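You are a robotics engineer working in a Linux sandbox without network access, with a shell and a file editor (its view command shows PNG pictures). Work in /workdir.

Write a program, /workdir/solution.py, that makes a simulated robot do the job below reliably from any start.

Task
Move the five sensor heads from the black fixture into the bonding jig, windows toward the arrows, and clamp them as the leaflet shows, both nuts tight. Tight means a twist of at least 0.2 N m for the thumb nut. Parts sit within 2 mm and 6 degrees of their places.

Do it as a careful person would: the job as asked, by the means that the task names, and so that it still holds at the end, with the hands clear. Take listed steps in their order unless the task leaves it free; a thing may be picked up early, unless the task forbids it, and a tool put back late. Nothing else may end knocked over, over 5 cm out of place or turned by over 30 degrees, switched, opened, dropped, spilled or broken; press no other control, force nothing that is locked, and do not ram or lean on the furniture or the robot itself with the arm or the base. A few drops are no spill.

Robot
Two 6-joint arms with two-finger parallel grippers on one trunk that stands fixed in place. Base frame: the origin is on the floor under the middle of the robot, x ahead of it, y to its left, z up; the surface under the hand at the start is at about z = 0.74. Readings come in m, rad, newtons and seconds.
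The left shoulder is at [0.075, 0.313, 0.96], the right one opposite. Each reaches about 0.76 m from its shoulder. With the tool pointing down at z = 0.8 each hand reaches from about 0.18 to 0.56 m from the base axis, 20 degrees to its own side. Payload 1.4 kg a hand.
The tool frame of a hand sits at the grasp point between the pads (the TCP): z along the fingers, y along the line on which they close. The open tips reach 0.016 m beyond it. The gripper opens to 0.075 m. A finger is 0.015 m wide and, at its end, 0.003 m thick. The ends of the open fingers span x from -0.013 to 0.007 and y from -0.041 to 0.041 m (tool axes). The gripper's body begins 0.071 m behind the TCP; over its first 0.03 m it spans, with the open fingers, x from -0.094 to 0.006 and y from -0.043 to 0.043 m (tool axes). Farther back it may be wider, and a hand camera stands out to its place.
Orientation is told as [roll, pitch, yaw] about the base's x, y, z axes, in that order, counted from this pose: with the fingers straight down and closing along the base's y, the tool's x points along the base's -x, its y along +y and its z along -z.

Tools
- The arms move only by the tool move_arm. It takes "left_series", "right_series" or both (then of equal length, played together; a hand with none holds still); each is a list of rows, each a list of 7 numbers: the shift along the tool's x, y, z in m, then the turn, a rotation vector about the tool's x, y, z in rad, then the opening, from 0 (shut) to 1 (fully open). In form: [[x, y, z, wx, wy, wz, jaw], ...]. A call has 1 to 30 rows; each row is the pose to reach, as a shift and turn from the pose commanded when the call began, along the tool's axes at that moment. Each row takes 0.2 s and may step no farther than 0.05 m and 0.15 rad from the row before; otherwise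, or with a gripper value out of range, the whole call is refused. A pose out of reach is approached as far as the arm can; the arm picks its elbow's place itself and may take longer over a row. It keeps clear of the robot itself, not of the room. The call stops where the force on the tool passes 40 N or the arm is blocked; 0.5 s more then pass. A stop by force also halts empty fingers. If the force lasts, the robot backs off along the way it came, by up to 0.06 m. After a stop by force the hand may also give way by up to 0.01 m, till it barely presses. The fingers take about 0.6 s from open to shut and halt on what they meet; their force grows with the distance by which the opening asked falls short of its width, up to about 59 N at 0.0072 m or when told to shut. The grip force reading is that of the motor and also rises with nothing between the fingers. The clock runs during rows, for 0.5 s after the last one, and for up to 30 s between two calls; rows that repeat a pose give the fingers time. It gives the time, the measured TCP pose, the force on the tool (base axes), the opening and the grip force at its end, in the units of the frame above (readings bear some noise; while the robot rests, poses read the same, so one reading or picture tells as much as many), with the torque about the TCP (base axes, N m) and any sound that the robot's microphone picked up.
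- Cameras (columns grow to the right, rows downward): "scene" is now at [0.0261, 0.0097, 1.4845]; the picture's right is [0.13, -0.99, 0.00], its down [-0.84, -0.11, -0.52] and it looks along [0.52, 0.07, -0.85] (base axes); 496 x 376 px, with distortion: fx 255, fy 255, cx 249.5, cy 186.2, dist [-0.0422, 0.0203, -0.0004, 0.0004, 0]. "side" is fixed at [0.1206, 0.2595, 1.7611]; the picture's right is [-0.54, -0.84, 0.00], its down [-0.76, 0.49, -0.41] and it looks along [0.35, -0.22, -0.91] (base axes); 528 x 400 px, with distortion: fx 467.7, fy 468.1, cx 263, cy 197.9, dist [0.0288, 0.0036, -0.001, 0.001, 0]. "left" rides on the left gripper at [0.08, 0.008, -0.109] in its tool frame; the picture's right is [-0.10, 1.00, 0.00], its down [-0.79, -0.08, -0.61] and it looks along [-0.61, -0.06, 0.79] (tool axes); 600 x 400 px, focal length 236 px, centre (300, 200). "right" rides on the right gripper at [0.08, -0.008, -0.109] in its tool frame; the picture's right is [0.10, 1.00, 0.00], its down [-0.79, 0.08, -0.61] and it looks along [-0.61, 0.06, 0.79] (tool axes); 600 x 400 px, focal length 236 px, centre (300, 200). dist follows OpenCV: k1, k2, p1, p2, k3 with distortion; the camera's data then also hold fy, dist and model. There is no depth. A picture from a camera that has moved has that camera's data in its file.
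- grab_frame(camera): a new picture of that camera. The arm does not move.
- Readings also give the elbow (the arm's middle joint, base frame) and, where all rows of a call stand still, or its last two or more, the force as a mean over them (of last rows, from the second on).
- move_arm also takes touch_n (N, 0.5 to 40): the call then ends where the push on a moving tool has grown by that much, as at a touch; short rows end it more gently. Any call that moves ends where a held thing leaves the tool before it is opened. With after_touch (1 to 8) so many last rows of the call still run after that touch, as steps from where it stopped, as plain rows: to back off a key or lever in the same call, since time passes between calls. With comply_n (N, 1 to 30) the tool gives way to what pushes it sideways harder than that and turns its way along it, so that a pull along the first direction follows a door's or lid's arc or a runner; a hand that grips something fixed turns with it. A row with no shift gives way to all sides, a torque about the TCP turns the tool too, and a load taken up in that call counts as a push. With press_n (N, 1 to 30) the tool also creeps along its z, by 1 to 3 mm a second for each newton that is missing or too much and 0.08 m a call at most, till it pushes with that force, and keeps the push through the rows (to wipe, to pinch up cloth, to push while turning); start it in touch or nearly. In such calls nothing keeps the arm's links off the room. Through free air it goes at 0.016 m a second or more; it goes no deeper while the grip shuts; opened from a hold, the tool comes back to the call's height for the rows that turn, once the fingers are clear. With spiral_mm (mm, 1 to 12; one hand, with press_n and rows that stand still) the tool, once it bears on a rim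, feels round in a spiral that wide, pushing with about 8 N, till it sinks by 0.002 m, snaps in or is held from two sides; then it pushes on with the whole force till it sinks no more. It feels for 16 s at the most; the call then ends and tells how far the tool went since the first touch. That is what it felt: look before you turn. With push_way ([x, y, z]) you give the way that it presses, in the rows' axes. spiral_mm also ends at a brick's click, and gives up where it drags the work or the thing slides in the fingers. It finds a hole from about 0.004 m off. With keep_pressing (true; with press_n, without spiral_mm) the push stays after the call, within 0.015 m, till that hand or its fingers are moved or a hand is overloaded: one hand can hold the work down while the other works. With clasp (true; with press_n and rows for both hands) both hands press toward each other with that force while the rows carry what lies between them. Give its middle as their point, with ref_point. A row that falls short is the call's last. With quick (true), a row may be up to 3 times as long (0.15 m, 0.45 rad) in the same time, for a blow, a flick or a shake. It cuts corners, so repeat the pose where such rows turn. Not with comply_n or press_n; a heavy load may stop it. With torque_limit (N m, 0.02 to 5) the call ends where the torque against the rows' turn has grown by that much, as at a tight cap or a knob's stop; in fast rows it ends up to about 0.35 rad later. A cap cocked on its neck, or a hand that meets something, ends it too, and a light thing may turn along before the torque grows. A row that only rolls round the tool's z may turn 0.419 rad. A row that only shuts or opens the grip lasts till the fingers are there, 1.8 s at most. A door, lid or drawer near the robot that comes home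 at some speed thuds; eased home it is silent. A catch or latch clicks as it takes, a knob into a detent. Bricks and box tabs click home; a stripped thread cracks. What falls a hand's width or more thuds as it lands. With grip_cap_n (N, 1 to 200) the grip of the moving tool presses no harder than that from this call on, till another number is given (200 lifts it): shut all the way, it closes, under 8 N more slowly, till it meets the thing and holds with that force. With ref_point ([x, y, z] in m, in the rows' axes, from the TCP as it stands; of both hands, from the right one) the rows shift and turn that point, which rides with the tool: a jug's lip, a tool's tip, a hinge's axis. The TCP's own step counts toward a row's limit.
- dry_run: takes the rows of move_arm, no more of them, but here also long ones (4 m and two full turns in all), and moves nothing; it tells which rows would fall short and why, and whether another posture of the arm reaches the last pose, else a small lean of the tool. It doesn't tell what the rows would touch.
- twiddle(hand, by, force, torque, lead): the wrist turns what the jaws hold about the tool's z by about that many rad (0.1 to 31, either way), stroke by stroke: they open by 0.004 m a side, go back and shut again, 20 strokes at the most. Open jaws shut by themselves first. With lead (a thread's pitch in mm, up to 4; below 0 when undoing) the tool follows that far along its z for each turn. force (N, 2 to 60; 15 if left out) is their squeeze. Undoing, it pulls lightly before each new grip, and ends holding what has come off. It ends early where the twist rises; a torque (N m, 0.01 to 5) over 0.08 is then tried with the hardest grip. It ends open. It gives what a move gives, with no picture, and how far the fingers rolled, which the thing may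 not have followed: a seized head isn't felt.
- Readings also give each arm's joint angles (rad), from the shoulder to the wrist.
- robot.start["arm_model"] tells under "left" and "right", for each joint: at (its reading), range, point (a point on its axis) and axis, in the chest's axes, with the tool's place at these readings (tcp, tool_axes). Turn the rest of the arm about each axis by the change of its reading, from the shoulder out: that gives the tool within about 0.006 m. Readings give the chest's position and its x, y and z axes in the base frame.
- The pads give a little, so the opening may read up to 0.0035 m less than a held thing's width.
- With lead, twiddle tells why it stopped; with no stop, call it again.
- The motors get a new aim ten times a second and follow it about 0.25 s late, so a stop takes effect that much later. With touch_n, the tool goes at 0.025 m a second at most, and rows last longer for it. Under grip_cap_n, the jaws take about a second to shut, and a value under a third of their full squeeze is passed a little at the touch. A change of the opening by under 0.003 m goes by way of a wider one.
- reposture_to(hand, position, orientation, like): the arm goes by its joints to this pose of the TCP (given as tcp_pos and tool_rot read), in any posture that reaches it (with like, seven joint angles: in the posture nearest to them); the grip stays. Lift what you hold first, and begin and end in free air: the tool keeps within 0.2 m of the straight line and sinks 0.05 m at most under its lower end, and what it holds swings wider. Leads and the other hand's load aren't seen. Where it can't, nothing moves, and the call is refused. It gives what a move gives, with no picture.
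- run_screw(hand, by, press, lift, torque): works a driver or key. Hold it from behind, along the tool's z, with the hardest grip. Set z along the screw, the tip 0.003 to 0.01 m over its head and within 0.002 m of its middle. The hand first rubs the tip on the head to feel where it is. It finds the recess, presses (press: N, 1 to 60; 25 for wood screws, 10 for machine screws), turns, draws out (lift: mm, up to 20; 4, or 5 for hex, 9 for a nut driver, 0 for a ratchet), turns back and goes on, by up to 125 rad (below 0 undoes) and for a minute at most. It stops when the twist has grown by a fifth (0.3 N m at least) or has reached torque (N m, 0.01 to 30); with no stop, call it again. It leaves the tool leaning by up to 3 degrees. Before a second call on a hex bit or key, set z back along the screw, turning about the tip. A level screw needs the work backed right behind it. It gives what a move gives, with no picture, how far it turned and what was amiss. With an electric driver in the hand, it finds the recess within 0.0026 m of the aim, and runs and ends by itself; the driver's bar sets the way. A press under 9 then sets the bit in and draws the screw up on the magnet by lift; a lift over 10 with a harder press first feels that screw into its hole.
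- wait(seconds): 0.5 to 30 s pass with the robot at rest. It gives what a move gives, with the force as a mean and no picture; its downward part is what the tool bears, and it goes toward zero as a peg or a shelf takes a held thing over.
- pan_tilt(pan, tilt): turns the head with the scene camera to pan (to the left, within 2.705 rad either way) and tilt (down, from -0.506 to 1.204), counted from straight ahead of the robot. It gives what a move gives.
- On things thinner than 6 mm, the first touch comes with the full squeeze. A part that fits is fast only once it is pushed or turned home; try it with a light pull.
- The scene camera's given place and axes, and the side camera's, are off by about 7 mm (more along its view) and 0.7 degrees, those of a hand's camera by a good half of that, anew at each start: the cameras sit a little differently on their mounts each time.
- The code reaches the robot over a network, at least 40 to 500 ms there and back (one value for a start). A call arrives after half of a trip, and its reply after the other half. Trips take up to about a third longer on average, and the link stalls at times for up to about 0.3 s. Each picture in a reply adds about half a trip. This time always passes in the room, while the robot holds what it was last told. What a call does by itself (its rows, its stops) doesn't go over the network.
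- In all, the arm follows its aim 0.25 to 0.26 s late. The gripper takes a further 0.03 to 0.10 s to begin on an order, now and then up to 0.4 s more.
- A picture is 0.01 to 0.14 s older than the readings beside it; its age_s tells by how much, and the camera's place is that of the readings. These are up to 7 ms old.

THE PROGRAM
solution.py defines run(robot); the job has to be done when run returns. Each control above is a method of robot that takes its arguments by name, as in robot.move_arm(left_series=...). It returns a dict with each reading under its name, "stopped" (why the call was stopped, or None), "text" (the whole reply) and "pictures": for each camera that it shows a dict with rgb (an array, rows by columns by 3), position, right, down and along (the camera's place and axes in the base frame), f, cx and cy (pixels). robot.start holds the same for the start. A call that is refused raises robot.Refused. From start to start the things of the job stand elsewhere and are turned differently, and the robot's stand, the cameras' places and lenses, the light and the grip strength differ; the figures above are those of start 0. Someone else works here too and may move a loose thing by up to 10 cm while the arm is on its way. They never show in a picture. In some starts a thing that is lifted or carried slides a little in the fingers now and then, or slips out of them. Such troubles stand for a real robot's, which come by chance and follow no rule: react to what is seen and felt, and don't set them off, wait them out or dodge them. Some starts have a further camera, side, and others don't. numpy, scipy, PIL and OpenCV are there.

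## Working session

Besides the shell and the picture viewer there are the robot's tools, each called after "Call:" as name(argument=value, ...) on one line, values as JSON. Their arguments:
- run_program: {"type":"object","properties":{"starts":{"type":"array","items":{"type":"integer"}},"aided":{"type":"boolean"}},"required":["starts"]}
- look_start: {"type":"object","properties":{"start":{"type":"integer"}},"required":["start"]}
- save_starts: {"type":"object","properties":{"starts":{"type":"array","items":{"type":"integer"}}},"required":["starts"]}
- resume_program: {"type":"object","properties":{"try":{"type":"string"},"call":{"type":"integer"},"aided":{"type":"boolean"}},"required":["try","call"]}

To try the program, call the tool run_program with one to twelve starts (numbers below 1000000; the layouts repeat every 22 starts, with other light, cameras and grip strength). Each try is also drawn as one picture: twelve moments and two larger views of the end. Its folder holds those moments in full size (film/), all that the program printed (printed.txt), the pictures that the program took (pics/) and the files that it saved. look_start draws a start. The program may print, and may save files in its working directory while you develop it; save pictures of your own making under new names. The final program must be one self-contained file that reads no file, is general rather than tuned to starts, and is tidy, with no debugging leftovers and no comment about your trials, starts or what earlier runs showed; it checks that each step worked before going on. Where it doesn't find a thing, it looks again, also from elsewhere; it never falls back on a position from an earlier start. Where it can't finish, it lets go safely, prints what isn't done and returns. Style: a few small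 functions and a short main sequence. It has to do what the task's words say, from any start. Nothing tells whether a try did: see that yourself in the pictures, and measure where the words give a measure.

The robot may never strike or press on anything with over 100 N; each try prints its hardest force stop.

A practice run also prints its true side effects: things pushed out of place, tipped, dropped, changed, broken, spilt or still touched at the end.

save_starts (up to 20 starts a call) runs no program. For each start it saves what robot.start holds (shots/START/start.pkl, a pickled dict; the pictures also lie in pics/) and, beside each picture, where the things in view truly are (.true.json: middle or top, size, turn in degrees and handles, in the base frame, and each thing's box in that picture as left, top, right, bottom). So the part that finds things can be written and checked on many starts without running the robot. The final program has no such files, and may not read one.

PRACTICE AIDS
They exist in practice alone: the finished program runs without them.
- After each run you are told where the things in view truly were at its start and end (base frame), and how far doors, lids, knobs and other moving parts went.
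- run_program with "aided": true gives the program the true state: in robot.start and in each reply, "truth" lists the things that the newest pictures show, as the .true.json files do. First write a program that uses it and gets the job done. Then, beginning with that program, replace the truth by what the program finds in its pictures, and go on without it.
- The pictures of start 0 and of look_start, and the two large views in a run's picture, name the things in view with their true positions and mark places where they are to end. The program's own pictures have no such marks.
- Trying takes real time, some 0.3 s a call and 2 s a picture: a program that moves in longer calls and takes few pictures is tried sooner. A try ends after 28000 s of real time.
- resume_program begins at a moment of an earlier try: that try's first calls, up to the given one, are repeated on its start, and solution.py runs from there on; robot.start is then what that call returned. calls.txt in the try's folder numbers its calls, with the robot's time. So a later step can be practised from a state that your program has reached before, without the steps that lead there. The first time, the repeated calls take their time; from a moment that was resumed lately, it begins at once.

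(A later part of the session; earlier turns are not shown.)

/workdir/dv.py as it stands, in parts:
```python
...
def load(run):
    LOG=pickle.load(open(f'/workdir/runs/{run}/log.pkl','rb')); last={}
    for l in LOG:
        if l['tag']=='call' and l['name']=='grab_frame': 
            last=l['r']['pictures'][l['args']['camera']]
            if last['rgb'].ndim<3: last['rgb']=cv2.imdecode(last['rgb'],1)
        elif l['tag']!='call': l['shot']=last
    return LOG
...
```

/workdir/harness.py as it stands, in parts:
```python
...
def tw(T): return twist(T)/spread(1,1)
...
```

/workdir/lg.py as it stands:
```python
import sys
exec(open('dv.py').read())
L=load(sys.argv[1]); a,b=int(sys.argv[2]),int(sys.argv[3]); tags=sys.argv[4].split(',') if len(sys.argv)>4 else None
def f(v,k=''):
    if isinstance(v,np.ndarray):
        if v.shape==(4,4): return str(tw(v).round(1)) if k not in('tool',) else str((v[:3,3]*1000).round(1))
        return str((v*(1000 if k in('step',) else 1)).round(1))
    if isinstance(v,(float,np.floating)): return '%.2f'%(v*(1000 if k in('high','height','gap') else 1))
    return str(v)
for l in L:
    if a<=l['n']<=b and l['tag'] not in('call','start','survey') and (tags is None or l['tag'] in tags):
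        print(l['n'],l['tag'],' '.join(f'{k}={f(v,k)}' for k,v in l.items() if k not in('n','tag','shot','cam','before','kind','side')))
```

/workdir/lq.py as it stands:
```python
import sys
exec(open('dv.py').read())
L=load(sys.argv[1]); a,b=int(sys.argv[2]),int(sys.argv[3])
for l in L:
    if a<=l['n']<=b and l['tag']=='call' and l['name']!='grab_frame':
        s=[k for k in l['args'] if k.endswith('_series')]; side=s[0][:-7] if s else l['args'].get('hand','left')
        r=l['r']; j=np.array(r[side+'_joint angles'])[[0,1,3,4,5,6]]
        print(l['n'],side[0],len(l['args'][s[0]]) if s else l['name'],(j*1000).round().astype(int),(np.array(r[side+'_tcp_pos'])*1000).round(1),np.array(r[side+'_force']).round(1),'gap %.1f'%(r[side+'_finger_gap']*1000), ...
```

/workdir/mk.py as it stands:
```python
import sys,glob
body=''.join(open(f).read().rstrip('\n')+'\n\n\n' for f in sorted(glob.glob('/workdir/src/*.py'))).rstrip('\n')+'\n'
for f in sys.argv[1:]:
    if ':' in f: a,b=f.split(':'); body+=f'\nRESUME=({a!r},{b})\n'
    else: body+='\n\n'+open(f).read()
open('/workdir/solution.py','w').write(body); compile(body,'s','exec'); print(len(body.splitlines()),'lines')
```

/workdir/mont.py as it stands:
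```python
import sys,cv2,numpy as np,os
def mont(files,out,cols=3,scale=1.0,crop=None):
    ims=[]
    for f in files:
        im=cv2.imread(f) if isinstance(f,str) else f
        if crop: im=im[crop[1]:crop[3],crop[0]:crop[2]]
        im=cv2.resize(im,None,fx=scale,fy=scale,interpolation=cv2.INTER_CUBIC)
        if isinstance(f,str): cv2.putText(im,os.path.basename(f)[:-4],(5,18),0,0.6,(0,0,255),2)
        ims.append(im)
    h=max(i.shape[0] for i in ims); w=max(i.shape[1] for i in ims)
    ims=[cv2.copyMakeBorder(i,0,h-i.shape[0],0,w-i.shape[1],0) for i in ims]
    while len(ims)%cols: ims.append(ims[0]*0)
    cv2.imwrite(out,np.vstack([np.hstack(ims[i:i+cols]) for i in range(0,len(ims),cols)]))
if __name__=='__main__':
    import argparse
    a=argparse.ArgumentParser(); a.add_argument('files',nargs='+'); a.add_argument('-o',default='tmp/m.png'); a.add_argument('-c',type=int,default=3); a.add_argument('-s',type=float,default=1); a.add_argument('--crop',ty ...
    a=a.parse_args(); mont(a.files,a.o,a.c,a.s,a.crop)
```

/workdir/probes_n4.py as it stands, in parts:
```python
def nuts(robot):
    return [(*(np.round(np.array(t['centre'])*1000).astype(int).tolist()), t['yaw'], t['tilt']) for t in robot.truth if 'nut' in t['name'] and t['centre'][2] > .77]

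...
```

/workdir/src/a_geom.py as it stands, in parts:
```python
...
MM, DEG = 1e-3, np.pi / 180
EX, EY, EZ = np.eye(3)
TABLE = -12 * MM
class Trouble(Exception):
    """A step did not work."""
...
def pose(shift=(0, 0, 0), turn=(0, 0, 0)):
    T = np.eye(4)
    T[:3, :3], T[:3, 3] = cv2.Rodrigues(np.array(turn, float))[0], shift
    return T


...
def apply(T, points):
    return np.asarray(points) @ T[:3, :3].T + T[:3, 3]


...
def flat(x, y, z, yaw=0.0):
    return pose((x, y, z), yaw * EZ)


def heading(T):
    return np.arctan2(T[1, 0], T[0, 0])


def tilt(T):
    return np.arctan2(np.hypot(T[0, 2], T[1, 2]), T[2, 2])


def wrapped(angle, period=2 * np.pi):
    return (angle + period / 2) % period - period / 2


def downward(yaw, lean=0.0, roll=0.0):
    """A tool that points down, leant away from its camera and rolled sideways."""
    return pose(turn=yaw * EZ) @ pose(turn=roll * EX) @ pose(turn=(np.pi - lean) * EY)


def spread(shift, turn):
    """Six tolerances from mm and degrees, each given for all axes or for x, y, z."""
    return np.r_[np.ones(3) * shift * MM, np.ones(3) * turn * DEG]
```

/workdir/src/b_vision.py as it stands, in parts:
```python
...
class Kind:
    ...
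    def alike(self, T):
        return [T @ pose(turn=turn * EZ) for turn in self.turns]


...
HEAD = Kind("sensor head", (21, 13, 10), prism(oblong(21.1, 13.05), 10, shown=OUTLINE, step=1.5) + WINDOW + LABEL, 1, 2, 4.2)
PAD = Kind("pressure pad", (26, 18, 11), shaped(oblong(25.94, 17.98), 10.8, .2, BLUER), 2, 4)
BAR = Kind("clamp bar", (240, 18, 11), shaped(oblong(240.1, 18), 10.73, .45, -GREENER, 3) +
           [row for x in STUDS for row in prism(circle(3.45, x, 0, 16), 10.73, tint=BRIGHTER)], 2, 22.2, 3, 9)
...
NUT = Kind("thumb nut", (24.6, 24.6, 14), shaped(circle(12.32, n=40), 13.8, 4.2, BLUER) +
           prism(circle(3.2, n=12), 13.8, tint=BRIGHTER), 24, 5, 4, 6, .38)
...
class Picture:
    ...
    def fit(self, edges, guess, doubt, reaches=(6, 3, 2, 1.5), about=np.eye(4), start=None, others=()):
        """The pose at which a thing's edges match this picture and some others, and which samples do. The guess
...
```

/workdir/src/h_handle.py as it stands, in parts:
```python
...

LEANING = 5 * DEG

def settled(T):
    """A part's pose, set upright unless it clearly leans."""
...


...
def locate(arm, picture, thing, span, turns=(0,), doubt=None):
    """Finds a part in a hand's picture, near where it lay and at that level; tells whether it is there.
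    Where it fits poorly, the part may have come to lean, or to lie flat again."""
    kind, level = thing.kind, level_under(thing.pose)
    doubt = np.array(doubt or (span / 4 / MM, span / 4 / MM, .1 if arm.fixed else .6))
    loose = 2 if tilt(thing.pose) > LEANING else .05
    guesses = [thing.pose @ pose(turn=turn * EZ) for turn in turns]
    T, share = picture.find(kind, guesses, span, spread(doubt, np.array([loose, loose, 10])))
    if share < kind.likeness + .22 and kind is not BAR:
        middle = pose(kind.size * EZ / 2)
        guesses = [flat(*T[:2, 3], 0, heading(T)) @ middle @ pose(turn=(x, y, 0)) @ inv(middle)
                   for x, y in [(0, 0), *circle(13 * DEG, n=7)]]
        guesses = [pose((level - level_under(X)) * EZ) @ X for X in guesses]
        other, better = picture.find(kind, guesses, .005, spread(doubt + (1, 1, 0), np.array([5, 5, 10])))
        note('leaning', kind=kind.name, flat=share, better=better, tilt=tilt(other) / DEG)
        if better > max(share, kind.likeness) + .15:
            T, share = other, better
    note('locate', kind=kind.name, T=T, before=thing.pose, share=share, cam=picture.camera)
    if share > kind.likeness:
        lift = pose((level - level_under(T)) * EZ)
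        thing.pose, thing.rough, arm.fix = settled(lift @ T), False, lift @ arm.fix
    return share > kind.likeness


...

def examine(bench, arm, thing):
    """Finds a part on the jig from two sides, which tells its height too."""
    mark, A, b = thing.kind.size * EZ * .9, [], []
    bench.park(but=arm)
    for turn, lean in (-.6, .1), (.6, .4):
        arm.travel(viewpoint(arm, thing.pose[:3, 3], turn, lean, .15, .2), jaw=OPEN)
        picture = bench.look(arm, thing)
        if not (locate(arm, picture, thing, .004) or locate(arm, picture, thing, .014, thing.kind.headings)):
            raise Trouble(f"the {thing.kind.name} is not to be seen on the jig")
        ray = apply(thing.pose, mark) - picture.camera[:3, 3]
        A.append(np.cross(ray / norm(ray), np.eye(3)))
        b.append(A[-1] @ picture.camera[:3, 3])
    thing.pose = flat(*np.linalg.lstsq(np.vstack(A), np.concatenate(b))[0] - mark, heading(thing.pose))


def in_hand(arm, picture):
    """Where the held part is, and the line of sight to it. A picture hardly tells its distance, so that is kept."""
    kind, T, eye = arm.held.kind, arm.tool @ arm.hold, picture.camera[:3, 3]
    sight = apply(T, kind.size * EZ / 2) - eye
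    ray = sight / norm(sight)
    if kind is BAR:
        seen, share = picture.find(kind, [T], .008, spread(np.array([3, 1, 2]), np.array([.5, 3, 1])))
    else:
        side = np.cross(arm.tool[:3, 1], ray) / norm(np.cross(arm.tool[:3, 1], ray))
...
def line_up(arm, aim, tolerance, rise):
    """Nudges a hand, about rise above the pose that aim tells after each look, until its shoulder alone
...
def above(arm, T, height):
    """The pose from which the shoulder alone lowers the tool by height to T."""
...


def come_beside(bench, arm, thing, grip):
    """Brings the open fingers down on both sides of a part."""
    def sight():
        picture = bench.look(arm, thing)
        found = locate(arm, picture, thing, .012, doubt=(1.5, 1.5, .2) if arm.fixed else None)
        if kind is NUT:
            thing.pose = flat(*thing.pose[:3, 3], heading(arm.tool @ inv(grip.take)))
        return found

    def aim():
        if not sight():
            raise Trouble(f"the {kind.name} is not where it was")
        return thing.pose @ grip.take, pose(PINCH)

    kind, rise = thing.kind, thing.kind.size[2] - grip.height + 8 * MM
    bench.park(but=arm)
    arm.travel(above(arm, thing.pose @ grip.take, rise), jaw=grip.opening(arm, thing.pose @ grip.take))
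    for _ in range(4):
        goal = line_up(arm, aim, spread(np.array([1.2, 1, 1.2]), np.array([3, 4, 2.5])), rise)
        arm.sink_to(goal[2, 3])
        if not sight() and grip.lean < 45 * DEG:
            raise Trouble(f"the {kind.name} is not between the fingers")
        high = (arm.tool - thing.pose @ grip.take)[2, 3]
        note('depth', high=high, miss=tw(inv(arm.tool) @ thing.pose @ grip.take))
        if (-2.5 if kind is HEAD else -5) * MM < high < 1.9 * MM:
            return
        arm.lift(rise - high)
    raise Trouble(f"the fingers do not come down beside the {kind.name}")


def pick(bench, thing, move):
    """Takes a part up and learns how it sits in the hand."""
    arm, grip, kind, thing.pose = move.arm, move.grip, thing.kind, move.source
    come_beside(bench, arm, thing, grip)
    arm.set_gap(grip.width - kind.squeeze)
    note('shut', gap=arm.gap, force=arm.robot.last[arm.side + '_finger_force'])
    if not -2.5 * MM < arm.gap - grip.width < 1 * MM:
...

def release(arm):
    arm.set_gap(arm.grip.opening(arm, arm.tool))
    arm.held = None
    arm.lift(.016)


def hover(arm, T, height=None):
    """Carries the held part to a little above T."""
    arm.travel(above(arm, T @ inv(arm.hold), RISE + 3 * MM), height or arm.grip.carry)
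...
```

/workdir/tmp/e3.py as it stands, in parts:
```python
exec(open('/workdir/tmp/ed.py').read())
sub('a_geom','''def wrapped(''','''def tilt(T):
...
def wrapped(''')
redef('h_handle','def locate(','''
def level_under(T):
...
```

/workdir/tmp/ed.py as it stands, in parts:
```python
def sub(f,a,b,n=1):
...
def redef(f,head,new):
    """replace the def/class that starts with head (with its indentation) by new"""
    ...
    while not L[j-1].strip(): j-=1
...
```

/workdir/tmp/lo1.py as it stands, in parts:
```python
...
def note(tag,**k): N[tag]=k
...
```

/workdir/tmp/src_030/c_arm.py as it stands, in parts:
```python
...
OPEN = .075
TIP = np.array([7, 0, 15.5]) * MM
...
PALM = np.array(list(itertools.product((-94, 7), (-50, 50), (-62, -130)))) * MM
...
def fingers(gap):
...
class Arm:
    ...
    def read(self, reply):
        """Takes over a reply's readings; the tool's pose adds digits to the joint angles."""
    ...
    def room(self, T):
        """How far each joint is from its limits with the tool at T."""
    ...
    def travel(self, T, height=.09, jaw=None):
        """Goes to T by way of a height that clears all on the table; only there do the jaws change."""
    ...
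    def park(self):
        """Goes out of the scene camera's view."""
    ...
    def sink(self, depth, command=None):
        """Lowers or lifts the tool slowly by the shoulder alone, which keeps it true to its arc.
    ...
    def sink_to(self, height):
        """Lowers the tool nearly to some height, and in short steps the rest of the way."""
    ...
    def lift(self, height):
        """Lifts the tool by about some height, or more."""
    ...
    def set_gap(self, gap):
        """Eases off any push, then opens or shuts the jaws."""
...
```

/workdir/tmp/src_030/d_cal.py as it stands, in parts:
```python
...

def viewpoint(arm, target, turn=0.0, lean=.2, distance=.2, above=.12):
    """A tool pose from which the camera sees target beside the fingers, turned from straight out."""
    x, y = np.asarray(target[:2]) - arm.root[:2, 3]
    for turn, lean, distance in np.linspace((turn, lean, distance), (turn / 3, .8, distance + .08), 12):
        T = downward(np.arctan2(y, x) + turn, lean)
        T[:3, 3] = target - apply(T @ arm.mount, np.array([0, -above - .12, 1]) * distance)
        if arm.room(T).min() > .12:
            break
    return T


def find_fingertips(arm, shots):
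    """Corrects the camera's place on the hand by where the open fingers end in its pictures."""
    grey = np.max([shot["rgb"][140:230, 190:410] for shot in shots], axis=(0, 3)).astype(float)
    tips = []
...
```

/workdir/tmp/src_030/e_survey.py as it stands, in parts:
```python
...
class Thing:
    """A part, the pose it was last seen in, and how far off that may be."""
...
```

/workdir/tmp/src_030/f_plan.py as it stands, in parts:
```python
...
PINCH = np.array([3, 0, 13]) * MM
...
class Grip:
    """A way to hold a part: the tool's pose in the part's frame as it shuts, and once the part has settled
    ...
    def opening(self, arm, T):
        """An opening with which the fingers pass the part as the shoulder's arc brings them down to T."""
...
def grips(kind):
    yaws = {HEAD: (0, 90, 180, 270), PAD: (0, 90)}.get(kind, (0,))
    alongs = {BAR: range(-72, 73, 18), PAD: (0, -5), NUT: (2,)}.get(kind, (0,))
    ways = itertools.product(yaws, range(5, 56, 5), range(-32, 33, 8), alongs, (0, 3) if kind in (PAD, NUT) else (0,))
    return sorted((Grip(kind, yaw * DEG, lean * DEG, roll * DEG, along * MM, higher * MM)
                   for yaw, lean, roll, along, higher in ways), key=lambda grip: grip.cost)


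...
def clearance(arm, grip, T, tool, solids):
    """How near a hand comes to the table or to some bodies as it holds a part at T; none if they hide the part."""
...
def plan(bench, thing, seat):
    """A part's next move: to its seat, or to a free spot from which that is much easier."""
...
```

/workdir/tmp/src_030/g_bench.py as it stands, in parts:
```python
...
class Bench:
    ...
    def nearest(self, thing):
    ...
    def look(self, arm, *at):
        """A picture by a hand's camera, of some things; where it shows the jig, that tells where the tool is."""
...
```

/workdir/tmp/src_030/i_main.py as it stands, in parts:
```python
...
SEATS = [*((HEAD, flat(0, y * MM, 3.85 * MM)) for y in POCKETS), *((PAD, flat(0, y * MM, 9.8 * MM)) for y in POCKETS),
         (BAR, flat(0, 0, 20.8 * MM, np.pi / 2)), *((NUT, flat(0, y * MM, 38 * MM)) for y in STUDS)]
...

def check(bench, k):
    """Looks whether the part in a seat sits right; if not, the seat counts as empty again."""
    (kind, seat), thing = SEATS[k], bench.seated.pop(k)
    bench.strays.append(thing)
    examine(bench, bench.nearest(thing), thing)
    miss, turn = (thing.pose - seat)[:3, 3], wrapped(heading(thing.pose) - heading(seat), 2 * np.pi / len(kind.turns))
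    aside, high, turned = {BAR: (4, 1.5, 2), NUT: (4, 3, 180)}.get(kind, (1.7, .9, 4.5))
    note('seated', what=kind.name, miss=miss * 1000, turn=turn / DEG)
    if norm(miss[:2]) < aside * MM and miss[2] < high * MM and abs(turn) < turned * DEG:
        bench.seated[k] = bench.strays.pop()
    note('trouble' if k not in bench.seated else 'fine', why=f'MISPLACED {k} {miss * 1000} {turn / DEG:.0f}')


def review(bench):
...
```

```bash
cd /workdir; python3 tt.py 030_start30 0 620 710 -90 80 | cut -c1-200; python3 lg.py 030_start30 495 620 look,locate,seated,contact,gauge | cut -c1-150 | tail -62
```

```text
1 pad(707,-119,745 t0 y0)
501 pad(713,-63,745 t0 y0)
528 look tool=[-4.4 -6.1 65.5] gap=74.60 fixed=True share=0.88 count=201
528 locate T=[ 0.   0.1  9.6 -0.   0.  -0.7] share=0.98
528 seated what=pressure pad miss=[-0.  -0.  -0.1] turn=-0.67
534 look tool=[ 82.1 -85.4 100. ] gap=74.60 fixed=True share=0.96 count=66
534 locate T=[ 162.7  -63.8  -12.     0.     0.  -179.8] share=1.00
536 look tool=[-170.  -406.7   71.7] gap=74.60 fixed=False share=1.00 count=12
536 locate T=[-177.2 -405.7  -12.     0.    -0.  -173.6] share=0.83
538 look tool=[-172.3 -408.7   21.2] gap=31.00 fixed=False share=0.52 count=101
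538 locate T=[-176.4 -405.7  -11.5   -0.    -0.     7.2] share=0.95
540 look tool=[-175.1 -409.3   20. ] gap=31.00 fixed=False share=0.50 count=119
540 locate T=[-176.5 -406.   -11.3   -0.    -0.     7.2] share=0.89
542 look tool=[-182.5 -406.1    6.5] gap=31.00 fixed=False share=0.50 count=120
542 locate T=[-176.3 -406.2  -11.8   -0.    -0.     5.9] share=1.00
548 look tool=[-38.8  40.3  27.7] gap=17.00 fixed=True share=0.77 count=196
551 look tool=[-39.2  38.6  27.3] gap=17.00 fixed=True share=0.73 count=188
553 look tool=[-41.6  36.4  17.5] gap=17.00 fixed=True share=0.78 count=192
553 gauge high=-0.32 miss=[ 0.1  0.3 -0.3  0.2  0.4  0.3]
556 look tool=[-1.2 36.6 31.3] gap=17.00 fixed=True share=0.76 count=208
559 look tool=[-3.5 38.  39.8] gap=17.00 fixed=True share=0.81 count=233
562 look tool=[-2.8 38.  40.1] gap=17.00 fixed=True share=0.77 count=221
564 look tool=[-4.7 36.1 27.1] gap=17.00 fixed=True share=0.79 count=205
564 contact high=-0.18 miss=[ 0.2 -0.  -0.2  0.6  0.7 -0. ] aim=(0, 0)
571 look tool=[-20.1  50.8  81.3] gap=74.90 fixed=True share=0.83 count=208
571 locate T=[ 0.2 36.4  9.8  0.   0.   0.2] share=0.93
573 look tool=[-1.5 32.4 58.1] gap=74.90 fixed=True share=0.86 count=266
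573 locate T=[ 0.2 36.4  9.8  0.   0.   0.2] share=0.99
573 seated what=pressure pad miss=[0.1 0.5 0.1] turn=0.25
579 look tool=[ 80.5 -86.7  98.8] gap=74.90 fixed=False share=0.92 count=57
579 locate T=[ 163.8  -65.   -12.2    0.    -0.  -179.8] share=1.00
581 look tool=[ -37.2 -303.6   71.7] gap=74.90 fixed=True share=0.86 count=89
581 locate T=[ -40.5 -301.    -8.     0.    -0.  -103.9] share=0.43
583 look tool=[  86.7 -229.1   98.8] gap=74.90 fixed=False share=1.00 count=28
583 locate T=[ 164.6 -219.7  -12.1    0.     0.    -9.2] share=0.51
588 look tool=[-9.8 76.1 75.2] gap=74.90 fixed=True share=0.84 count=180
588 locate T=[ 0.4 71.8  3.2  0.  -0.  -0.6] share=0.79
590 look tool=[ 6.7 69.1 60.2] gap=74.90 fixed=True share=0.86 count=231
590 locate T=[ 0.5 71.6  3.2 -0.   0.  -1.6] share=0.91
590 seated what=sensor head miss=[ 0.5 -0.3 -0.8] turn=-1.63
595 look tool=[-14.  -65.6  76.9] gap=74.90 fixed=True share=0.86 count=272
595 locate T=[ -0.  -71.7   9.8  -0.    0.    0.3] share=1.00
597 look tool=[  4.  -64.2  54.9] gap=74.90 fixed=True share=0.88 count=175
597 locate T=[  0.  -72.    9.8  -0.    0.   -0. ] share=0.97
597 seated what=pressure pad miss=[ 0.2  0.3 -0.2] turn=-0.01
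599 look tool=[ -8.1 -35.5  85.1] gap=74.90 fixed=True share=0.87 count=284
599 locate T=[  0.3 -36.    9.7   0.    0.    0.7] share=0.98
601 look tool=[  1.5 -28.   53.1] gap=74.90 fixed=True share=0.84 count=185
601 locate T=[  0.2 -36.    9.7   0.    0.    0.4] share=0.98
601 seated what=pressure pad miss=[ 0.2 -0.  -0. ] turn=0.36
603 look tool=[-18.7  -1.7  83. ] gap=74.90 fixed=True share=0.82 count=268
603 locate T=[-0.1  0.   9.7  0.   0.  -0.3] share=0.92
605 look tool=[-4.9 -4.6 66.5] gap=74.90 fixed=True share=0.87 count=192
605 locate T=[-0.1  0.1  9.7 -0.   0.  -0.7] share=0.93
605 seated what=pressure pad miss=[-0.1  0.  -0. ] turn=-0.74
610 look tool=[-18.5  50.3  79.3] gap=74.90 fixed=True share=0.80 count=198
610 locate T=[ 0.1 36.5  9.8  0.   0.   0.6] share=0.91
612 look tool=[-0.9 33.  57.4] gap=74.90 fixed=False share=0.49 count=153
612 locate T=[ 2.9 36.2 11.1  0.   0.   0.2] share=1.00
612 seated what=pressure pad miss=[0.3 0.6 1.2] turn=0.21
618 look tool=[-16.7  51.9  87.8] gap=74.90 fixed=True share=0.85 count=208
618 locate T=[-0.3 37.3 11.   0.   0.  -0.2] share=0.93
620 look tool=[-4.1 34.7 59.5] gap=74.90 fixed=True share=0.84 count=264
620 locate T=[-1.  36.6 10.9  0.   0.   0.2] share=0.96
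```

```bash
cd /workdir; ls runs/030_start30 | head -40 | tr '\n' ' '; cat tmp/s5.py | head -40; cat > tmp/far.py <<'E'
exec(open('dv.py').read())
def state(run,n):
    class U(pickle.Unpickler):
        def persistent_load(s,p):
            a,b=p.split(':')
            return None if a=='robot' else globals()[b] if a=='class' else {k.name:k for k in (HEAD,PAD,BAR,NUT)}[b]
    return U(open(f'/workdir/runs/{run}/state_{n}.pkl','rb')).load()[0]
if __name__=='__main__' and sys.argv[0].endswith('far.py'):
    b=state('030_start30',573); th=Thing(PAD,flat(.163,-.064,TABLE,np.pi),False); b.loose=[t for t in b.loose if t.pose[0,3]<.1]
    solids=b.solids(th); arm=b.arms[1]; print(arm.root[:3,3])
    res=[]
    for yaw,lean,roll,along,hi in itertools.product((0,90),range(30,80,5),range(-40,41,8),(0,-5,-9),(0,3)):
        g=Grip(PAD,yaw*DEG,lean*DEG,roll*DEG,along*MM,hi*MM)
        for T in PAD.alike(th.pose):
            r=arm.room(T@g.take)
            if r.min()>.0: res.append((round(r.min(),3),yaw,lean,roll,along,hi,r.argmin(),round(clearance(arm,g,T,g.take,solids)*1000,1)))
    res.sort(reverse=True)
    for r in [r for r in res if r[-1]>0][:15]: print(*r)
    print(len(res),res[:5])
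E
python3 tmp/far.py
```

```text
calls.txt film film.png log.pkl pics printed.txt solution.py state_1053.pkl state_1114.pkl state_1144.pkl state_1167.pkl state_1190.pkl state_1213.pkl state_1215.pkl state_132.pkl state_156.pkl state_197.pkl state_239.pkl state_286.pkl state_321.pkl state_362.pkl state_409.pkl state_455.pkl state_494.pkl state_528.pkl state_573.pkl state_612.pkl state_650.pkl state_689.pkl state_71.pkl state_728.pkl state_767.pkl state_806.pkl state_845.pkl state_884.pkl state_923.pkl state_94.pkl state_993.pkl exec(open('dv.py').read())
D=pickle.load(open('tmp/D.pkl','rb')); K={k.name:k for k in(HEAD,PAD,NUT,BAR)}
class R0: pass
f=lambda m:'NONE' if m.arm is None else '%.1f %s l%d r%d a%d J3 %.2f to(%.0f,%.0f)'%(m.cost,m.arm.side[0],round(m.grip.lean/DEG),round(m.grip.roll/DEG),round(m.grip.along*1000),m.arm.room(m.source@m.grip.take)[2]+.58,*m.target[:2,3]*1000)
for s,d in D.items():
    r=R0(); r.start=d['start']; b=Bench.__new__(Bench); b.arms=[Arm(r,x) for x in('left','right')]; b.seated={}; b.strays=[]
    for a in b.arms: a.root=inv(d['jig'])@a.base
    b.scenery=Scenery(TopView(Picture(d['scene'],d['cam'])))
    b.loose=[Thing(K[t['name']],inv(d['jig'])@flat(*t['centre'][:2],t['centre'][2]-t['size'][2]/2,t['yaw']*DEG),False) for t in d['truth'] if t['name'] in K]
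    t=[t for t in b.loose if t.kind is BAR][0]; t0=time.time()
    spots=list(itertools.islice(free_spots(b,t),8)); m=Move(b.arms,BAR,t.pose,spots,b.solids(t))
    out='%d bar(%.0f,%.0f,%.0f°) spots %d: %s'%(s-22,*t.pose[:2,3]*1000,heading(t.pose)/DEG%180,len(spots),f(m))
    if t.pose[0,3]>.08 and m.arm: t.pose=m.target; out+=' EARLY'
    try: out+=' | '+f(plan(b,t,SEATS[10][1]))
    except Trouble as e: out+=' | '+str(e)
    out+=' | head spots %d'%len(list(free_spots(b,[t for t in b.loose if t.kind is PAD][0])))
    print(out,'%.0fs'%(time.time()-t0))
[-0.49 -0.29  0.21]
0.352 90 40 -40 -9 3 2 2.4
0.343 90 45 -40 -9 3 2 2.4
0.343 90 35 -40 -9 3 2 2.4
0.341 90 40 -40 -5 3 2 2.4
0.333 90 45 -40 -5 3 2 2.4
0.33 90 35 -40 -5 3 2 2.4
0.327 90 40 -40 0 3 2 2.5
0.321 90 45 -40 0 3 2 2.4
0.316 90 50 -40 -9 3 2 2.4
0.315 90 30 -40 -9 3 2 2.4
0.314 90 35 -40 0 3 2 2.5
0.307 90 50 -40 -5 3 2 2.4
0.3 90 30 -40 -5 3 2 2.5
0.296 90 50 -40 0 3 2 2.4
0.281 90 30 -40 0 3 2 2.5
1320 [(np.float64(0.759), 0, 65, 40, -9, 3, np.int64(1), np.float64(-24.4)), (np.float64(0.756), 0, 70, 32, -9, 3, np.int64(1), np.float64(-37.6)), (np.float64(0.755), 0, 70, 24, -9, 3, np.int64(2), np.float64(-39.4)), (np.float64(0.751), 0, 70, 24, -9, 0, np.int64(2), np.float64(-42.4)), (np.float64(0.75), 0, 65, 40, -9, 0, np.int64(1), np.float64(-27.4))]
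```

```bash
cd /workdir; cat > tmp/e4.py <<'E'
exec(open('/workdir/tmp/ed.py').read())
f='h_handle'
sub(f,'LEANING = 5 * DEG','LEANING = 8.5 * DEG')
sub(f,'guesses = [thing.pose @ pose(turn=turn * EZ) for turn in turns]','guesses = [settled(thing.pose) @ pose(turn=turn * EZ) for turn in turns]')
sub(f,'''        if better > max(share, kind.likeness) + .15:''','''        if better > max(share, kind.likeness) + .15 and max(tilt(other), tilt(T)) > LEANING:''')
redef(f,'def examine(','''
def examine(bench, arm, thing):
    """Finds a part on the jig from two sides, which tells its height and its tilt too."""
    kind, mark, pictures, A, b = thing.kind, thing.kind.size * EZ * .9, [], [], []
    bench.park(but=arm)
    for turn, lean in (-.6, .1), (.6, .4), (0, .3), (-.8, .5):
        arm.travel(viewpoint(arm, thing.pose[:3, 3], turn, lean, .15, .2), jaw=OPEN)
        picture = bench.look(arm, thing)
        if arm.fixed and (locate(arm, picture, thing, .004) or locate(arm, picture, thing, .014, kind.headings)):
            pictures.append(picture)
            ray = apply(thing.pose, mark) - picture.camera[:3, 3]
            A.append(np.cross(ray / norm(ray), np.eye(3)))
            b.append(A[-1] @ picture.camera[:3, 3])
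        if len(pictures) == 2:
            T = pose(np.linalg.lstsq(np.vstack(A), np.concatenate(b))[0] - apply(thing.pose, mark)) @ thing.pose
            T, matched = picture.fit(kind.edges, T, spread(2, 5), (3, 2, 1.5, 1.5), pose(mark), others=pictures[:1])
            note('joint', T=T, share=matched.mean())
            if matched.mean() > kind.likeness:
                thing.pose = T
                return
            del pictures[0], A[0], b[0]
    raise Trouble(f"the {kind.name} is not to be seen on the jig")
''')
redef(f,'def come_beside(','''
def come_beside(bench, arm, thing, grip):
    """Brings the open fingers down on both sides of a part."""
    def sight():
        found = locate(arm, bench.look(arm, thing), thing, .012, doubt=(1.5, 1.5, .2) if arm.fixed else None)
        if kind is NUT:
            thing.pose = thing.pose @ pose(turn=heading(inv(thing.pose) @ arm.tool @ inv(grip.take)) * EZ)
        return found

    def aim():
        if not sight():
            raise Trouble(f"the {kind.name} is not where it was")
        return thing.pose @ grip.take, pose(PINCH)

    def height():
        if not sight() and grip.lean < 45 * DEG:
            raise Trouble(f"the {kind.name} is not between the fingers")
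        note('depth', high=(arm.tool - thing.pose @ grip.take)[2, 3], miss=tw(inv(arm.tool) @ thing.pose @ grip.take))
        return (arm.tool - thing.pose @ grip.take)[2, 3]

    kind, rise = thing.kind, thing.kind.size[2] - grip.height + 8 * MM
    lowest = -1.4 * MM if kind is HEAD else -5 * MM
    bench.park(but=arm)
    arm.travel(above(arm, thing.pose @ grip.take, rise), jaw=grip.opening(arm, thing.pose @ grip.take))
    for _ in range(5):
        arm.sink_to(line_up(arm, aim, spread(np.array([1.2, 1, 1.2]), np.array([3, 4, 2.5])), rise)[2, 3])
        high = height()
        for k in range(3):
            if high < lowest:
                arm.sink(high, arm.command if k else None)
                high = height()
        if lowest < high < 1.9 * MM:
            return
        arm.lift(rise - high)
    raise Trouble(f"the fingers do not come down beside the {kind.name}")
''')
redef(f,'def release(','''
def release(arm):
    """Lets the held part go, easing the squeeze off first so that it does not spring from its seat."""
    for gap in *np.arange(arm.jaw, arm.gap + 3 * MM, 3.2 * MM)[1:], arm.grip.opening(arm, arm.tool):
        arm.set_gap(gap)
    arm.held = None
    arm.lift(.016)
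''')
redef('d_cal','def viewpoint(','''
def viewpoint(arm, target, turn=0.0, lean=.2, distance=.2, above=.12):
    """A tool pose from which the camera sees target beside the fingers, turned from straight out.
    The hand stays higher than the studs and nuts."""
    x, y = np.asarray(target[:2]) - arm.root[:2, 3]
    for turn, lean, distance in np.linspace((turn, lean, distance), (turn / 3, .8, distance + .08), 12):
        T = downward(np.arctan2(y, x) + turn, lean)
        sight = (T @ arm.mount)[:3, :3] @ (0, -above - .12, 1)
        T[:3, 3] = target - apply(T, arm.mount[:3, 3]) - sight * distance
        T[:3, 3] += sight * max(0, 60 * MM - apply(T, np.vstack([*fingers(OPEN), PALM]))[:, 2].min()) / sight[2]
        if arm.room(T).min() > .12:
            break
    return T
''')
redef('i_main','def check(','''
def check(bench, k):
    """Looks whether the part in a seat sits right; if not, the seat counts as empty again."""
    (kind, seat), thing = SEATS[k], bench.seated.pop(k)
    bench.strays.append(thing)
    examine(bench, bench.nearest(thing), thing)
    miss, turn = (thing.pose - seat)[:3, 3], wrapped(heading(thing.pose) - heading(seat), 2 * np.pi / len(kind.turns))
    misses = norm(miss[:2]) / MM, miss[2] / MM, abs(turn) / DEG, tilt(thing.pose) / DEG
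    note('seated', what=kind.name, miss=miss * 1000, turn=turn / DEG, tilt=misses[3])
    if np.less(misses, {BAR: (4, 1.5, 2, 2), NUT: (4, 3, 180, 8)}.get(kind, (1.7, .9, 4.5, 4))).all():
        bench.seated[k] = bench.strays.pop()
    note('trouble' if k not in bench.seated else 'fine', why=f'MISPLACED {k} {miss * 1000} {turn / DEG:.0f} t{misses[3]:.0f}')
''')
sub('f_plan','PAD: (0, -5)','PAD: (0, -5)')
sub('f_plan','range(-32, 33, 8)','range(-40, 41, 8)')
E
python3 tmp/e4.py; cat > tmp/far2.py <<'E'
exec(open('tmp/far.py').read().split("if __name__")[0])
b=state('030_start30',573); th=Thing(PAD,flat(.163,-.064,TABLE,np.pi),False); b.loose=[t for t in b.loose if t.pose[0,3]<.1]
t0=time.time(); m=plan(b,th,SEATS[9][1]); g=m.grip; print(m.cost,m.arm.side,g.yaw/DEG,g.lean/DEG,g.roll/DEG,g.along,g.height,m.arm.room(m.source@g.take),time.time()-t0)
for y in (-.036,.072,.108):
  for a in b.arms:
    for turn,lean in (-.6, .1), (.6, .4), (0, .3), (-.8, .5):
        T=viewpoint(a,np.array([0,y,.004]),turn,lean,.15,.2); print(a.side,y,(T[:3,3]*1000).round(),'room %.2f dist %.0f'%(a.room(T).min(),norm((T@a.mount)[:3,3]-(0,y,.004))*1000))
E
python3 tmp/far2.py
```

```text
32.96127380584719 right 90.0 29.999999999999996 -40.0 0.0 0.006 [1.66 0.7  0.28 1.36 1.2  0.64] 8.102759838104248
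left -0.036 [-21.  -8.  84.] room 0.20 dist 203
left -0.036 [-30. -35.  77.] room 0.20 dist 195
left -0.036 [-24. -23.  77.] room 0.26 dist 194
left -0.036 [-14.   0.  77.] room 0.27 dist 199
right -0.036 [-10. -35.  77.] room 0.18 dist 189
right -0.036 [ -8. -47.  77.] room 0.32 dist 190
right -0.036 [ -9. -39.  77.] room 0.23 dist 189
right -0.036 [-21. -27.  77.] room 0.41 dist 192
left 0.072 [-12.  82.  77.] room 0.28 dist 190
left 0.072 [-19.  66.  77.] room 0.37 dist 191
left 0.072 [-15.  75.  77.] room 0.32 dist 190
left 0.072 [-12.  99.  77.] room 0.47 dist 195
right 0.072 [-39.  61.  88.] room 0.35 dist 211
right 0.072 [-14.  48.  77.] room 0.20 dist 194
right 0.072 [-23.  57.  79.] room 0.28 dist 196
right 0.072 [-34.  72.  77.] room 0.24 dist 197
left 0.108 [ -9. 114.  77.] room 0.21 dist 189
left 0.108 [-19. 101.  77.] room 0.50 dist 191
left 0.108 [-11. 109.  77.] room 0.30 dist 189
left 0.108 [-14. 134.  77.] room 0.59 dist 195
right 0.108 [-49.  90.  90.] room 0.40 dist 219
right 0.108 [-21.  73.  80.] room 0.31 dist 203
right 0.108 [-29.  86.  82.] room 0.25 dist 203
right 0.108 [-43. 102.  78.] room 0.30 dist 203
```

```bash
cd /workdir; ls runs/030_start31 | grep state | tr '\n' ' '; python3 mk.py 030_start31:$(ls runs/030_start31 | grep state | sed 's/[^0-9]//g' | sort -n | awk '$1<663' | tail -1) harness.py; tail -c 0 solution.py; grep -n "^RESUME=(" solution.py
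```

```text
state_108.pkl state_154.pkl state_196.pkl state_239.pkl state_279.pkl state_319.pkl state_402.pkl state_43.pkl state_441.pkl state_491.pkl state_509.pkl state_552.pkl state_578.pkl state_623.pkl state_658.pkl state_666.pkl state_673.pkl state_681.pkl state_689.pkl state_700.pkl state_707.pkl state_715.pkl state_722.pkl state_729.pkl state_730.pkl state_82.pkl 1502 lines
1451:RESUME=('030_start31',658)
```

Call:
resume_program(try="030_start31", call=658, aided=true)

```text
start 31: the program ran to its end; ended at 2137 s after 358 calls; force stops 0; side effects: none; picture: runs/034_start31/film.png
truly, at the start (base frame, m): sensor head middle [0.52, 0.413, 0.779], turned -90.0 degrees; pressure pad middle [0.597, 0.031, 0.745], turned 116.0 degrees; sensor head middle [0.52, 0.374, 0.779], turned -90.0 degrees; pressure pad middle [0.317, -0.273, 0.745], turned 116.0 degrees; sensor head middle [0.52, 0.335, 0.779], turned -90.0 degrees; pressure pad middle [0.619, -0.059, 0.745], turned 92.0 degrees; sensor head middle [0.52, 0.296, 0.779], turned -90.0 degrees; pressure pad middle [0.496, -0.206, 0.749], turned -166.0 degrees; sensor head middle [0.52, 0.257, 0.779], turned -90.0 degrees; pressure pad middle [0.575, -0.356, 0.749], turned -158.0 degrees; clamp bar middle [0.382, 0.133, 0.745], turned 85.0 degrees; thumb nut middle [0.527, -0.425, 0.749], turned 71.0 degrees; thumb nut middle [0.512, -0.254, 0.751], turned 34.0 degrees; kitting tray middle [0.517, -0.292, 0.744], turned -84.0 degrees
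truly, at the end (base frame, m): sensor head middle [0.5, 0.122, 0.761], turned 0.0 degrees; pressure pad middle [0.5, -0.022, 0.767], turned 180.0 degrees; sensor head middle [0.5, 0.086, 0.761], turned 0.0 degrees; pressure pad middle [0.5, 0.087, 0.767], turned -180.0 degrees; sensor head middle [0.5, 0.05, 0.761], turned 0.0 degrees; pressure pad middle [0.5, 0.014, 0.767], turned 180.0 degrees; sensor head middle [0.5, 0.014, 0.761], turned 0.0 degrees; pressure pad middle [0.5, 0.05, 0.767], turned 180.0 degrees; sensor head middle [0.5, -0.022, 0.761], turned 0.0 degrees; pressure pad middle [0.5, 0.122, 0.767], turned -180.0 degrees; clamp bar middle [0.5, 0.051, 0.779], turned 90.0 degrees; thumb nut middle [0.5, 0.158, 0.791], turned -177.0 degrees; thumb nut middle [0.5, -0.058, 0.791], turned 33.0 degrees
Done: five sensor heads are clamped in the jig, and both nuts are tight.
```

```bash
cd /workdir; python3 lg.py 034_start31 659 1100 plan,trouble,seated,joint,tight,depth,shut,leaning | cut -c1-170; python3 mk.py 030_start30:573 harness.py
```

```text
663 leaning flat=0.59 better=0.88 tilt=15.47
663 plan what=thumb nut at=[  28.5 -476.1  -12.    12.2  -12.2   90.5] arm=right grip=y0 l20 r0 a2 to=[-130.  -40.  -12.    0.    0.   45.] cost=0.63
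670 depth high=-2.03 miss=[-0.5  0.3 -2.  -1.6 -0.3  0.6]
671 shut gap=23.70 force=39.00
685 plan what=thumb nut at=[-133.9  -42.4  -12.    -0.    -0.  -179.4] arm=left grip=y0 l20 r0 a2 to=[  0. 108.  38.   0.   0. -15.] cost=0.51
690 depth high=-0.08 miss=[-0.3  0.7  0.   0.3 -0.1 -0.1]
691 shut gap=23.70 force=34.50
720 joint T=[  0.7 108.1  36.8  -0.2  -1.2  -9.6] share=0.83
720 seated what=thumb nut miss=[ 0.7  0.1 -1.2] turn=5.42 tilt=1.17
727 joint T=[   0.  -107.9   37.6    1.    -0.9   21.8] share=0.84
733 depth high=-2.18 miss=[-1.5  0.3 -1.8  0.1 -0.  -0. ]
838 leaning flat=0.38 better=0.89 tilt=1.76
838 joint T=[  -0.1 -107.8   32.5    1.3   -0.5   -2.4] share=0.81
838 tight T=[  -0.1 -107.8   32.5    1.3   -0.5   -2.4] done=True tight=False
845 joint T=[  0.6 108.4  36.9   1.5  -0.7 -10.9] share=0.81
850 leaning flat=0.39 better=0.88 tilt=2.36
852 depth high=2.01 miss=[-1.1  1.1  2.5  0.  -0.9 -0. ]
854 leaning flat=0.40 better=0.79 tilt=2.75
856 leaning flat=0.57 better=0.72 tilt=5.17
856 depth high=-0.48 miss=[-0.8  0.2 -0.2  0.7 -0.9 -0.2]
857 leaning flat=0.55 better=0.77 tilt=3.28
967 joint T=[  0.4 108.3  31.    1.2  -0.7 -10. ] share=0.82
967 tight T=[  0.4 108.3  31.    1.2  -0.7 -10. ] done=True tight=True
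974 joint T=[   0.2 -108.    32.4    0.7   -1.2    4.6] share=0.82
980 depth high=-1.07 miss=[-0.3 -0.1 -1.  -0.1 -0.4  0. ]
1014 joint T=[   0.  -107.9   31.5    0.7   -0.6   14.3] share=0.81
1014 tight T=[   0.  -107.9   31.5    0.7   -0.6   14.3] done=True tight=True
1502 lines
```

Call:
resume_program(try="030_start30", call=573, aided=true)

```text
start 30: the program ran to its end; ended at 2834 s after 945 calls; force stops 0; side effects: none; picture: runs/035_start30/film.png
truly, at the start (base frame, m): sensor head middle [0.57, 0.363, 0.779], turned -90.0 degrees; pressure pad middle [0.454, 0.044, 0.745], turned 177.0 degrees; sensor head middle [0.57, 0.324, 0.779], turned -90.0 degrees; pressure pad middle [0.45, -0.073, 0.745], turned 167.0 degrees; sensor head middle [0.57, 0.285, 0.779], turned -90.0 degrees; pressure pad middle [0.707, -0.119, 0.745], turned 0.0 degrees; sensor head middle [0.57, 0.246, 0.779], turned -90.0 degrees; pressure pad middle [0.374, -0.404, 0.745], turned 7.0 degrees; sensor head middle [0.57, 0.207, 0.779], turned -90.0 degrees; pressure pad middle [0.388, -0.151, 0.745], turned 178.0 degrees; clamp bar middle [0.632, 0.134, 0.745], turned -93.0 degrees; thumb nut middle [0.506, -0.301, 0.751], turned 40.0 degrees; thumb nut middle [0.711, -0.217, 0.747], turned -129.0 degrees; kitting tray middle [0.554, -0.278, 0.744], turned -93.0 degrees
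truly, at the end (base frame, m): sensor head middle [0.55, 0.072, 0.761], turned 0.0 degrees; pressure pad middle [0.55, -0.036, 0.767], turned -179.0 degrees; sensor head middle [0.55, 0.036, 0.761], turned 0.0 degrees; pressure pad middle [0.55, -0.072, 0.767], turned -180.0 degrees; sensor head middle [0.55, 0.0, 0.761], turned 0.0 degrees; pressure pad middle [0.724, -0.06, 0.745], turned -2.0 degrees; sensor head middle [0.55, -0.036, 0.761], turned 0.0 degrees; pressure pad middle [0.55, 0.037, 0.767], turned 0.0 degrees; sensor head middle [0.55, -0.072, 0.761], turned 0.0 degrees; pressure pad middle [0.55, 0.0, 0.767], turned 180.0 degrees; clamp bar middle [0.62, 0.102, 0.745], turned -91.0 degrees; thumb nut middle [0.506, -0.301, 0.751], turned 40.0 degrees; thumb nut middle [0.711, -0.217, 0.747], turned -129.0 degrees
T 671 the fingers do not come down beside the pressure pad
T 771 the fingers do not come down beside the pressure pad
T 871 the fingers do not come down beside the pressure pad
T 964 the fingers do not come down beside the pressure pad
T 1067 the fingers do not come down beside the pressure pad
T 1170 the fingers do not come down beside the pressure pad
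T 1275 the fingers do not come down beside the pressure pad
T 1381 the fingers do not come down beside the pressure pad
T 1487 the fingers do not come down beside the pressure pad
Not done (no pressure pad comes to its seat): 1 x pressure pad not in place; 1 x clamp bar not in place; 2 x thumb nut not in place; the nuts are not both tight.
```

```bash
cd /workdir; python3 lg.py 035_start30 573 625 plan,trouble,depth,shut,line,locate | cut -c1-170; python3 tt.py 035_start30 573 700 713 -63 40 | head; python3 lq.py 035_start30 578 600 | cut -c1-120
```

```text
579 locate T=[163.6 -64.8 -12.2  -0.    0.  179.9] share=1.00
579 plan what=pressure pad at=[163.  -63.5 -12.    0.    0.  179.9] arm=right grip=y90 l30 r-40 a0 to=[-190.    0.  -12.    0.    0.  -45.] cost=32.97
582 locate T=[165.  -64.9 -12.9  -0.   -0.    0.4] share=1.00
582 line off=0.68 step=[  0.    0.    0.   -0.5  -4.2 -12.5] height=8.67
589 locate T=[164.6 -64.5 -14.    0.    0.    0.1] share=0.98
589 depth high=8.24 miss=[ 2.7 11.2 -0.6 -2.6  0.3  0.3]
591 locate T=[166.  -62.  -11.2   0.   -0.    0.7] share=0.98
591 line off=4.03 step=[  0.   -0.    0.   30.3 -11.7 -14.7] height=9.83
594 locate T=[165.5 -64.  -12.3   0.   -0.    0.6] share=0.98
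594 line off=3.56 step=[ 0.  -0.   0.  28.6  1.1  0.9] height=9.00
597 locate T=[165.2 -63.5 -12.3   0.   -0.    0.2] share=0.98
597 line off=2.96 step=[ 0.  -0.   0.  22.6  1.7  6.2] height=8.91
600 locate T=[165.7 -63.9 -12.4  -0.   -0.    0.1] share=0.99
600 line off=2.48 step=[ 0.  -0.   0.  18.6 -1.9  3. ] height=8.96
603 locate T=[165.3 -62.4 -12.2   0.   -0.    0.7] share=1.00
603 line off=2.19 step=[ 0.  -0.   0.  16.9 -3.2 -3.1] height=9.16
606 locate T=[165.5 -63.8 -12.3   0.   -0.    0.8] share=0.96
606 line off=3.37 step=[ 0.  -0.   0.  26.7  0.7  2. ] height=8.98
609 locate T=[165.5 -64.3 -12.5   0.    0.    0.7] share=0.99
609 line off=3.16 step=[ 0.  -0.   0.  25.   1.1  2. ] height=9.00
612 locate T=[165.  -62.9 -12.3  -0.   -0.    0.5] share=0.99
612 line off=2.86 step=[ 0.  -0.   0.  22.   0.3  4. ] height=8.86
619 locate T=[164.3 -63.9 -13.9   0.    0.   -0.1] share=0.98
619 depth high=8.13 miss=[ 3.2 12.9 -3.1 -2.9  1.1  1.6]
621 locate T=[165.8 -60.9 -11.5   0.   -0.    0.8] share=0.94
621 line off=5.28 step=[ 0.  -0.   0.  41.4 -5.5  2.8] height=9.97
624 locate T=[165.5 -63.8 -12.7   0.    0.    0.6] share=0.98
624 line off=3.45 step=[ 0.  -0.   0.  27.8  3.8  0.5] height=9.01
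574 pad(713,-63,745 t0 y0)
581 pad(715,-63,745 t0 y0)
654 pad(715,-62,745 t0 y0)
669 pad(716,-62,745 t0 y0)
671 pad(715,-62,745 t0 y0)
578 r 13 [ 360 1049  822  616 1559  -75] [633.6 -86.1 858.9] [-1.9 -0.8 -0.1] gap 74.9 
580 r 12 [  365  1171   719   449  1391 -1159] [697.2 -67.5 859.5] [12.   5.7 -0.3] gap 37.1 
581 r 11 [  339  1281   852   150  1272 -1391] [711.5 -63.1 788.8] [-7.2 -3.2  3.7] gap 37.1 
583 r 4 [  339  1288   852   126  1274 -1391] [714.  -62.6 788.1] [-10.5  -3.6   4.3] gap 36.8 
584 r 3 [  339  1295   843   122  1274 -1391] [715.5 -61.9 788. ] [-8.6 -3.   5.4] gap 36.8 
585 r 3 [  339  1297   843   122  1274 -1391] [715.5 -61.7 787.8] [-6.3 -1.7  5.6] gap 36.8 
586 r 3 [  339  1297   841   120  1274 -1391] [715.6 -61.4 787.7] [-6.2 -2.   6.5] gap 36.8 
587 r 3 [  339  1297   843   120  1274 -1391] [715.5 -61.5 787.5] [-9.7 -3.8  5.4] gap 36.8 
588 r 3 [  339  1300   840   115  1274 -1391] [716.6 -61.4 787.5] [-7.7 -1.5  6.2] gap 36.8 
590 r 5 [  339  1292   838   126  1274 -1391] [716.9 -61.  792.5] [ 6.8  1.9 -2.1] gap 37.1 
592 r 2 [  339  1293   840   131  1265 -1407] [715.4 -60.5 790.4] [ 0.7  0.4 -0.3] gap 36.8 
593 r 2 [  337  1293   840   131  1264 -1407] [715.3 -60.8 790.3] [-2.9 -0.2  1.2] gap 36.8 
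595 r 2 [  339  1293   840   133  1265 -1407] [715.  -60.4 790.2] [-4.1 -1.5  1.9] gap 36.8 
596 r 2 [  339  1292   838   138  1265 -1407] [714.6 -60.6 790.1] [-6.6 -2.6  1.5] gap 37.1 
598 r 2 [  337  1293   833   145  1267 -1405] [714.7 -61.3 790. ] [ 5.5  1.5 -0.1] gap 36.8 
599 r 2 [  337  1293   833   145  1267 -1403] [714.7 -61.6 790. ] [4.6 1.1 0.4] gap 36.8 
```

```bash
cd /workdir; cat > tmp/far3.py <<'E'
exec(open('tmp/far.py').read().split("if __name__")[0])
b=state('030_start30',573); th=Thing(PAD,flat(.163,-.064,TABLE,np.pi),False); b.loose=[t for t in b.loose if t.pose[0,3]<.1]
solids=b.solids(th); arm=b.arms[1]
res=[]
for yaw,lean,roll,along,hi in itertools.product((0,90),range(30,60,5),range(-32,33,8),(0,-5,-9),(0,3)):
    g=Grip(PAD,yaw*DEG,lean*DEG,roll*DEG,along*MM,hi*MM)
    for T in PAD.alike(th.pose):
        r=arm.room(T@g.take)
        if r.min()>.041: res.append((round(g.cost,1),round(r.min(),3),yaw,lean,roll,along,hi,r.argmin(),round(clearance(arm,g,T,g.take,solids)*1000,1),'tipz %.1f'%(apply(g.take,TIP)[2]*1000)))
res.sort()
for r in res[:40]: print(*r)
E
python3 tmp/far3.py
```

```text
6.2 0.077 0 50 8 0 0 2 -3.5 tipz 5.0
6.8 0.169 0 55 0 0 0 2 0 tipz 3.3
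7.2 0.044 0 50 0 -9 0 2 -4.2 tipz 3.3
7.3 0.156 0 50 8 -5 0 2 -3.5 tipz 5.0
7.9 0.293 0 55 8 0 0 2 0 tipz 5.0
8.0 0.234 0 55 0 -5 0 2 0 tipz 3.3
8.3 0.211 0 50 8 -9 0 2 -3.8 tipz 5.0
8.9 0.282 0 55 0 -9 0 2 0 tipz 3.3
9.1 0.042 0 45 16 -5 0 2 -5.3 tipz 6.6
9.1 0.084 0 55 -8 -5 0 2 0 tipz 5.0
9.1 0.348 0 55 8 -5 0 2 0 tipz 5.0
9.2 0.078 0 50 8 0 3 2 -3.2 tipz 8.0
9.4 0.221 0 50 16 0 0 2 -3.1 tipz 6.6
9.8 0.171 0 55 0 0 3 2 -5.0 tipz 6.3
10.0 0.113 0 45 16 -9 0 2 -5.3 tipz 6.6
10.0 0.145 0 55 -8 -9 0 2 0 tipz 5.0
10.0 0.389 0 55 8 -9 0 2 0 tipz 5.0
10.2 0.045 0 50 0 -9 3 2 -2.8 tipz 6.3
10.3 0.157 0 50 8 -5 3 2 -3.2 tipz 8.0
10.5 0.283 0 50 16 -5 0 2 -3.1 tipz 6.6
10.9 0.295 0 55 8 0 3 2 -5.3 tipz 8.0
11.0 0.236 0 55 0 -5 3 2 0 tipz 6.3
11.1 0.389 0 55 16 0 0 2 -5.9 tipz 6.6
11.3 0.212 0 50 8 -9 3 2 -3.0 tipz 8.0
11.5 0.329 0 50 16 -9 0 2 -3.2 tipz 6.6
11.9 0.284 0 55 0 -9 3 2 0 tipz 6.3
12.1 0.043 0 45 16 -5 3 2 -3.2 tipz 9.6
12.1 0.087 0 55 -8 -5 3 2 -5.7 tipz 8.0
12.1 0.35 0 55 8 -5 3 2 0 tipz 8.0
12.3 0.438 0 55 16 -5 0 2 0 tipz 6.6
12.4 0.222 0 50 16 0 3 2 -3.6 tipz 9.6
13.0 0.113 0 45 16 -9 3 2 -3.2 tipz 9.6
13.0 0.147 0 55 -8 -9 3 2 -5.7 tipz 8.0
13.0 0.391 0 55 8 -9 3 2 0 tipz 8.0
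13.2 0.115 0 45 24 0 0 2 -4.3 tipz 8.2
13.2 0.475 0 55 16 -9 0 2 0 tipz 6.6
13.5 0.285 0 50 16 -5 3 2 -3.6 tipz 9.6
14.1 0.391 0 55 16 0 3 2 -5.9 tipz 9.6
14.4 0.191 0 45 24 -5 0 2 -4.3 tipz 8.2
14.5 0.33 0 50 16 -9 3 2 -3.4 tipz 9.6
```

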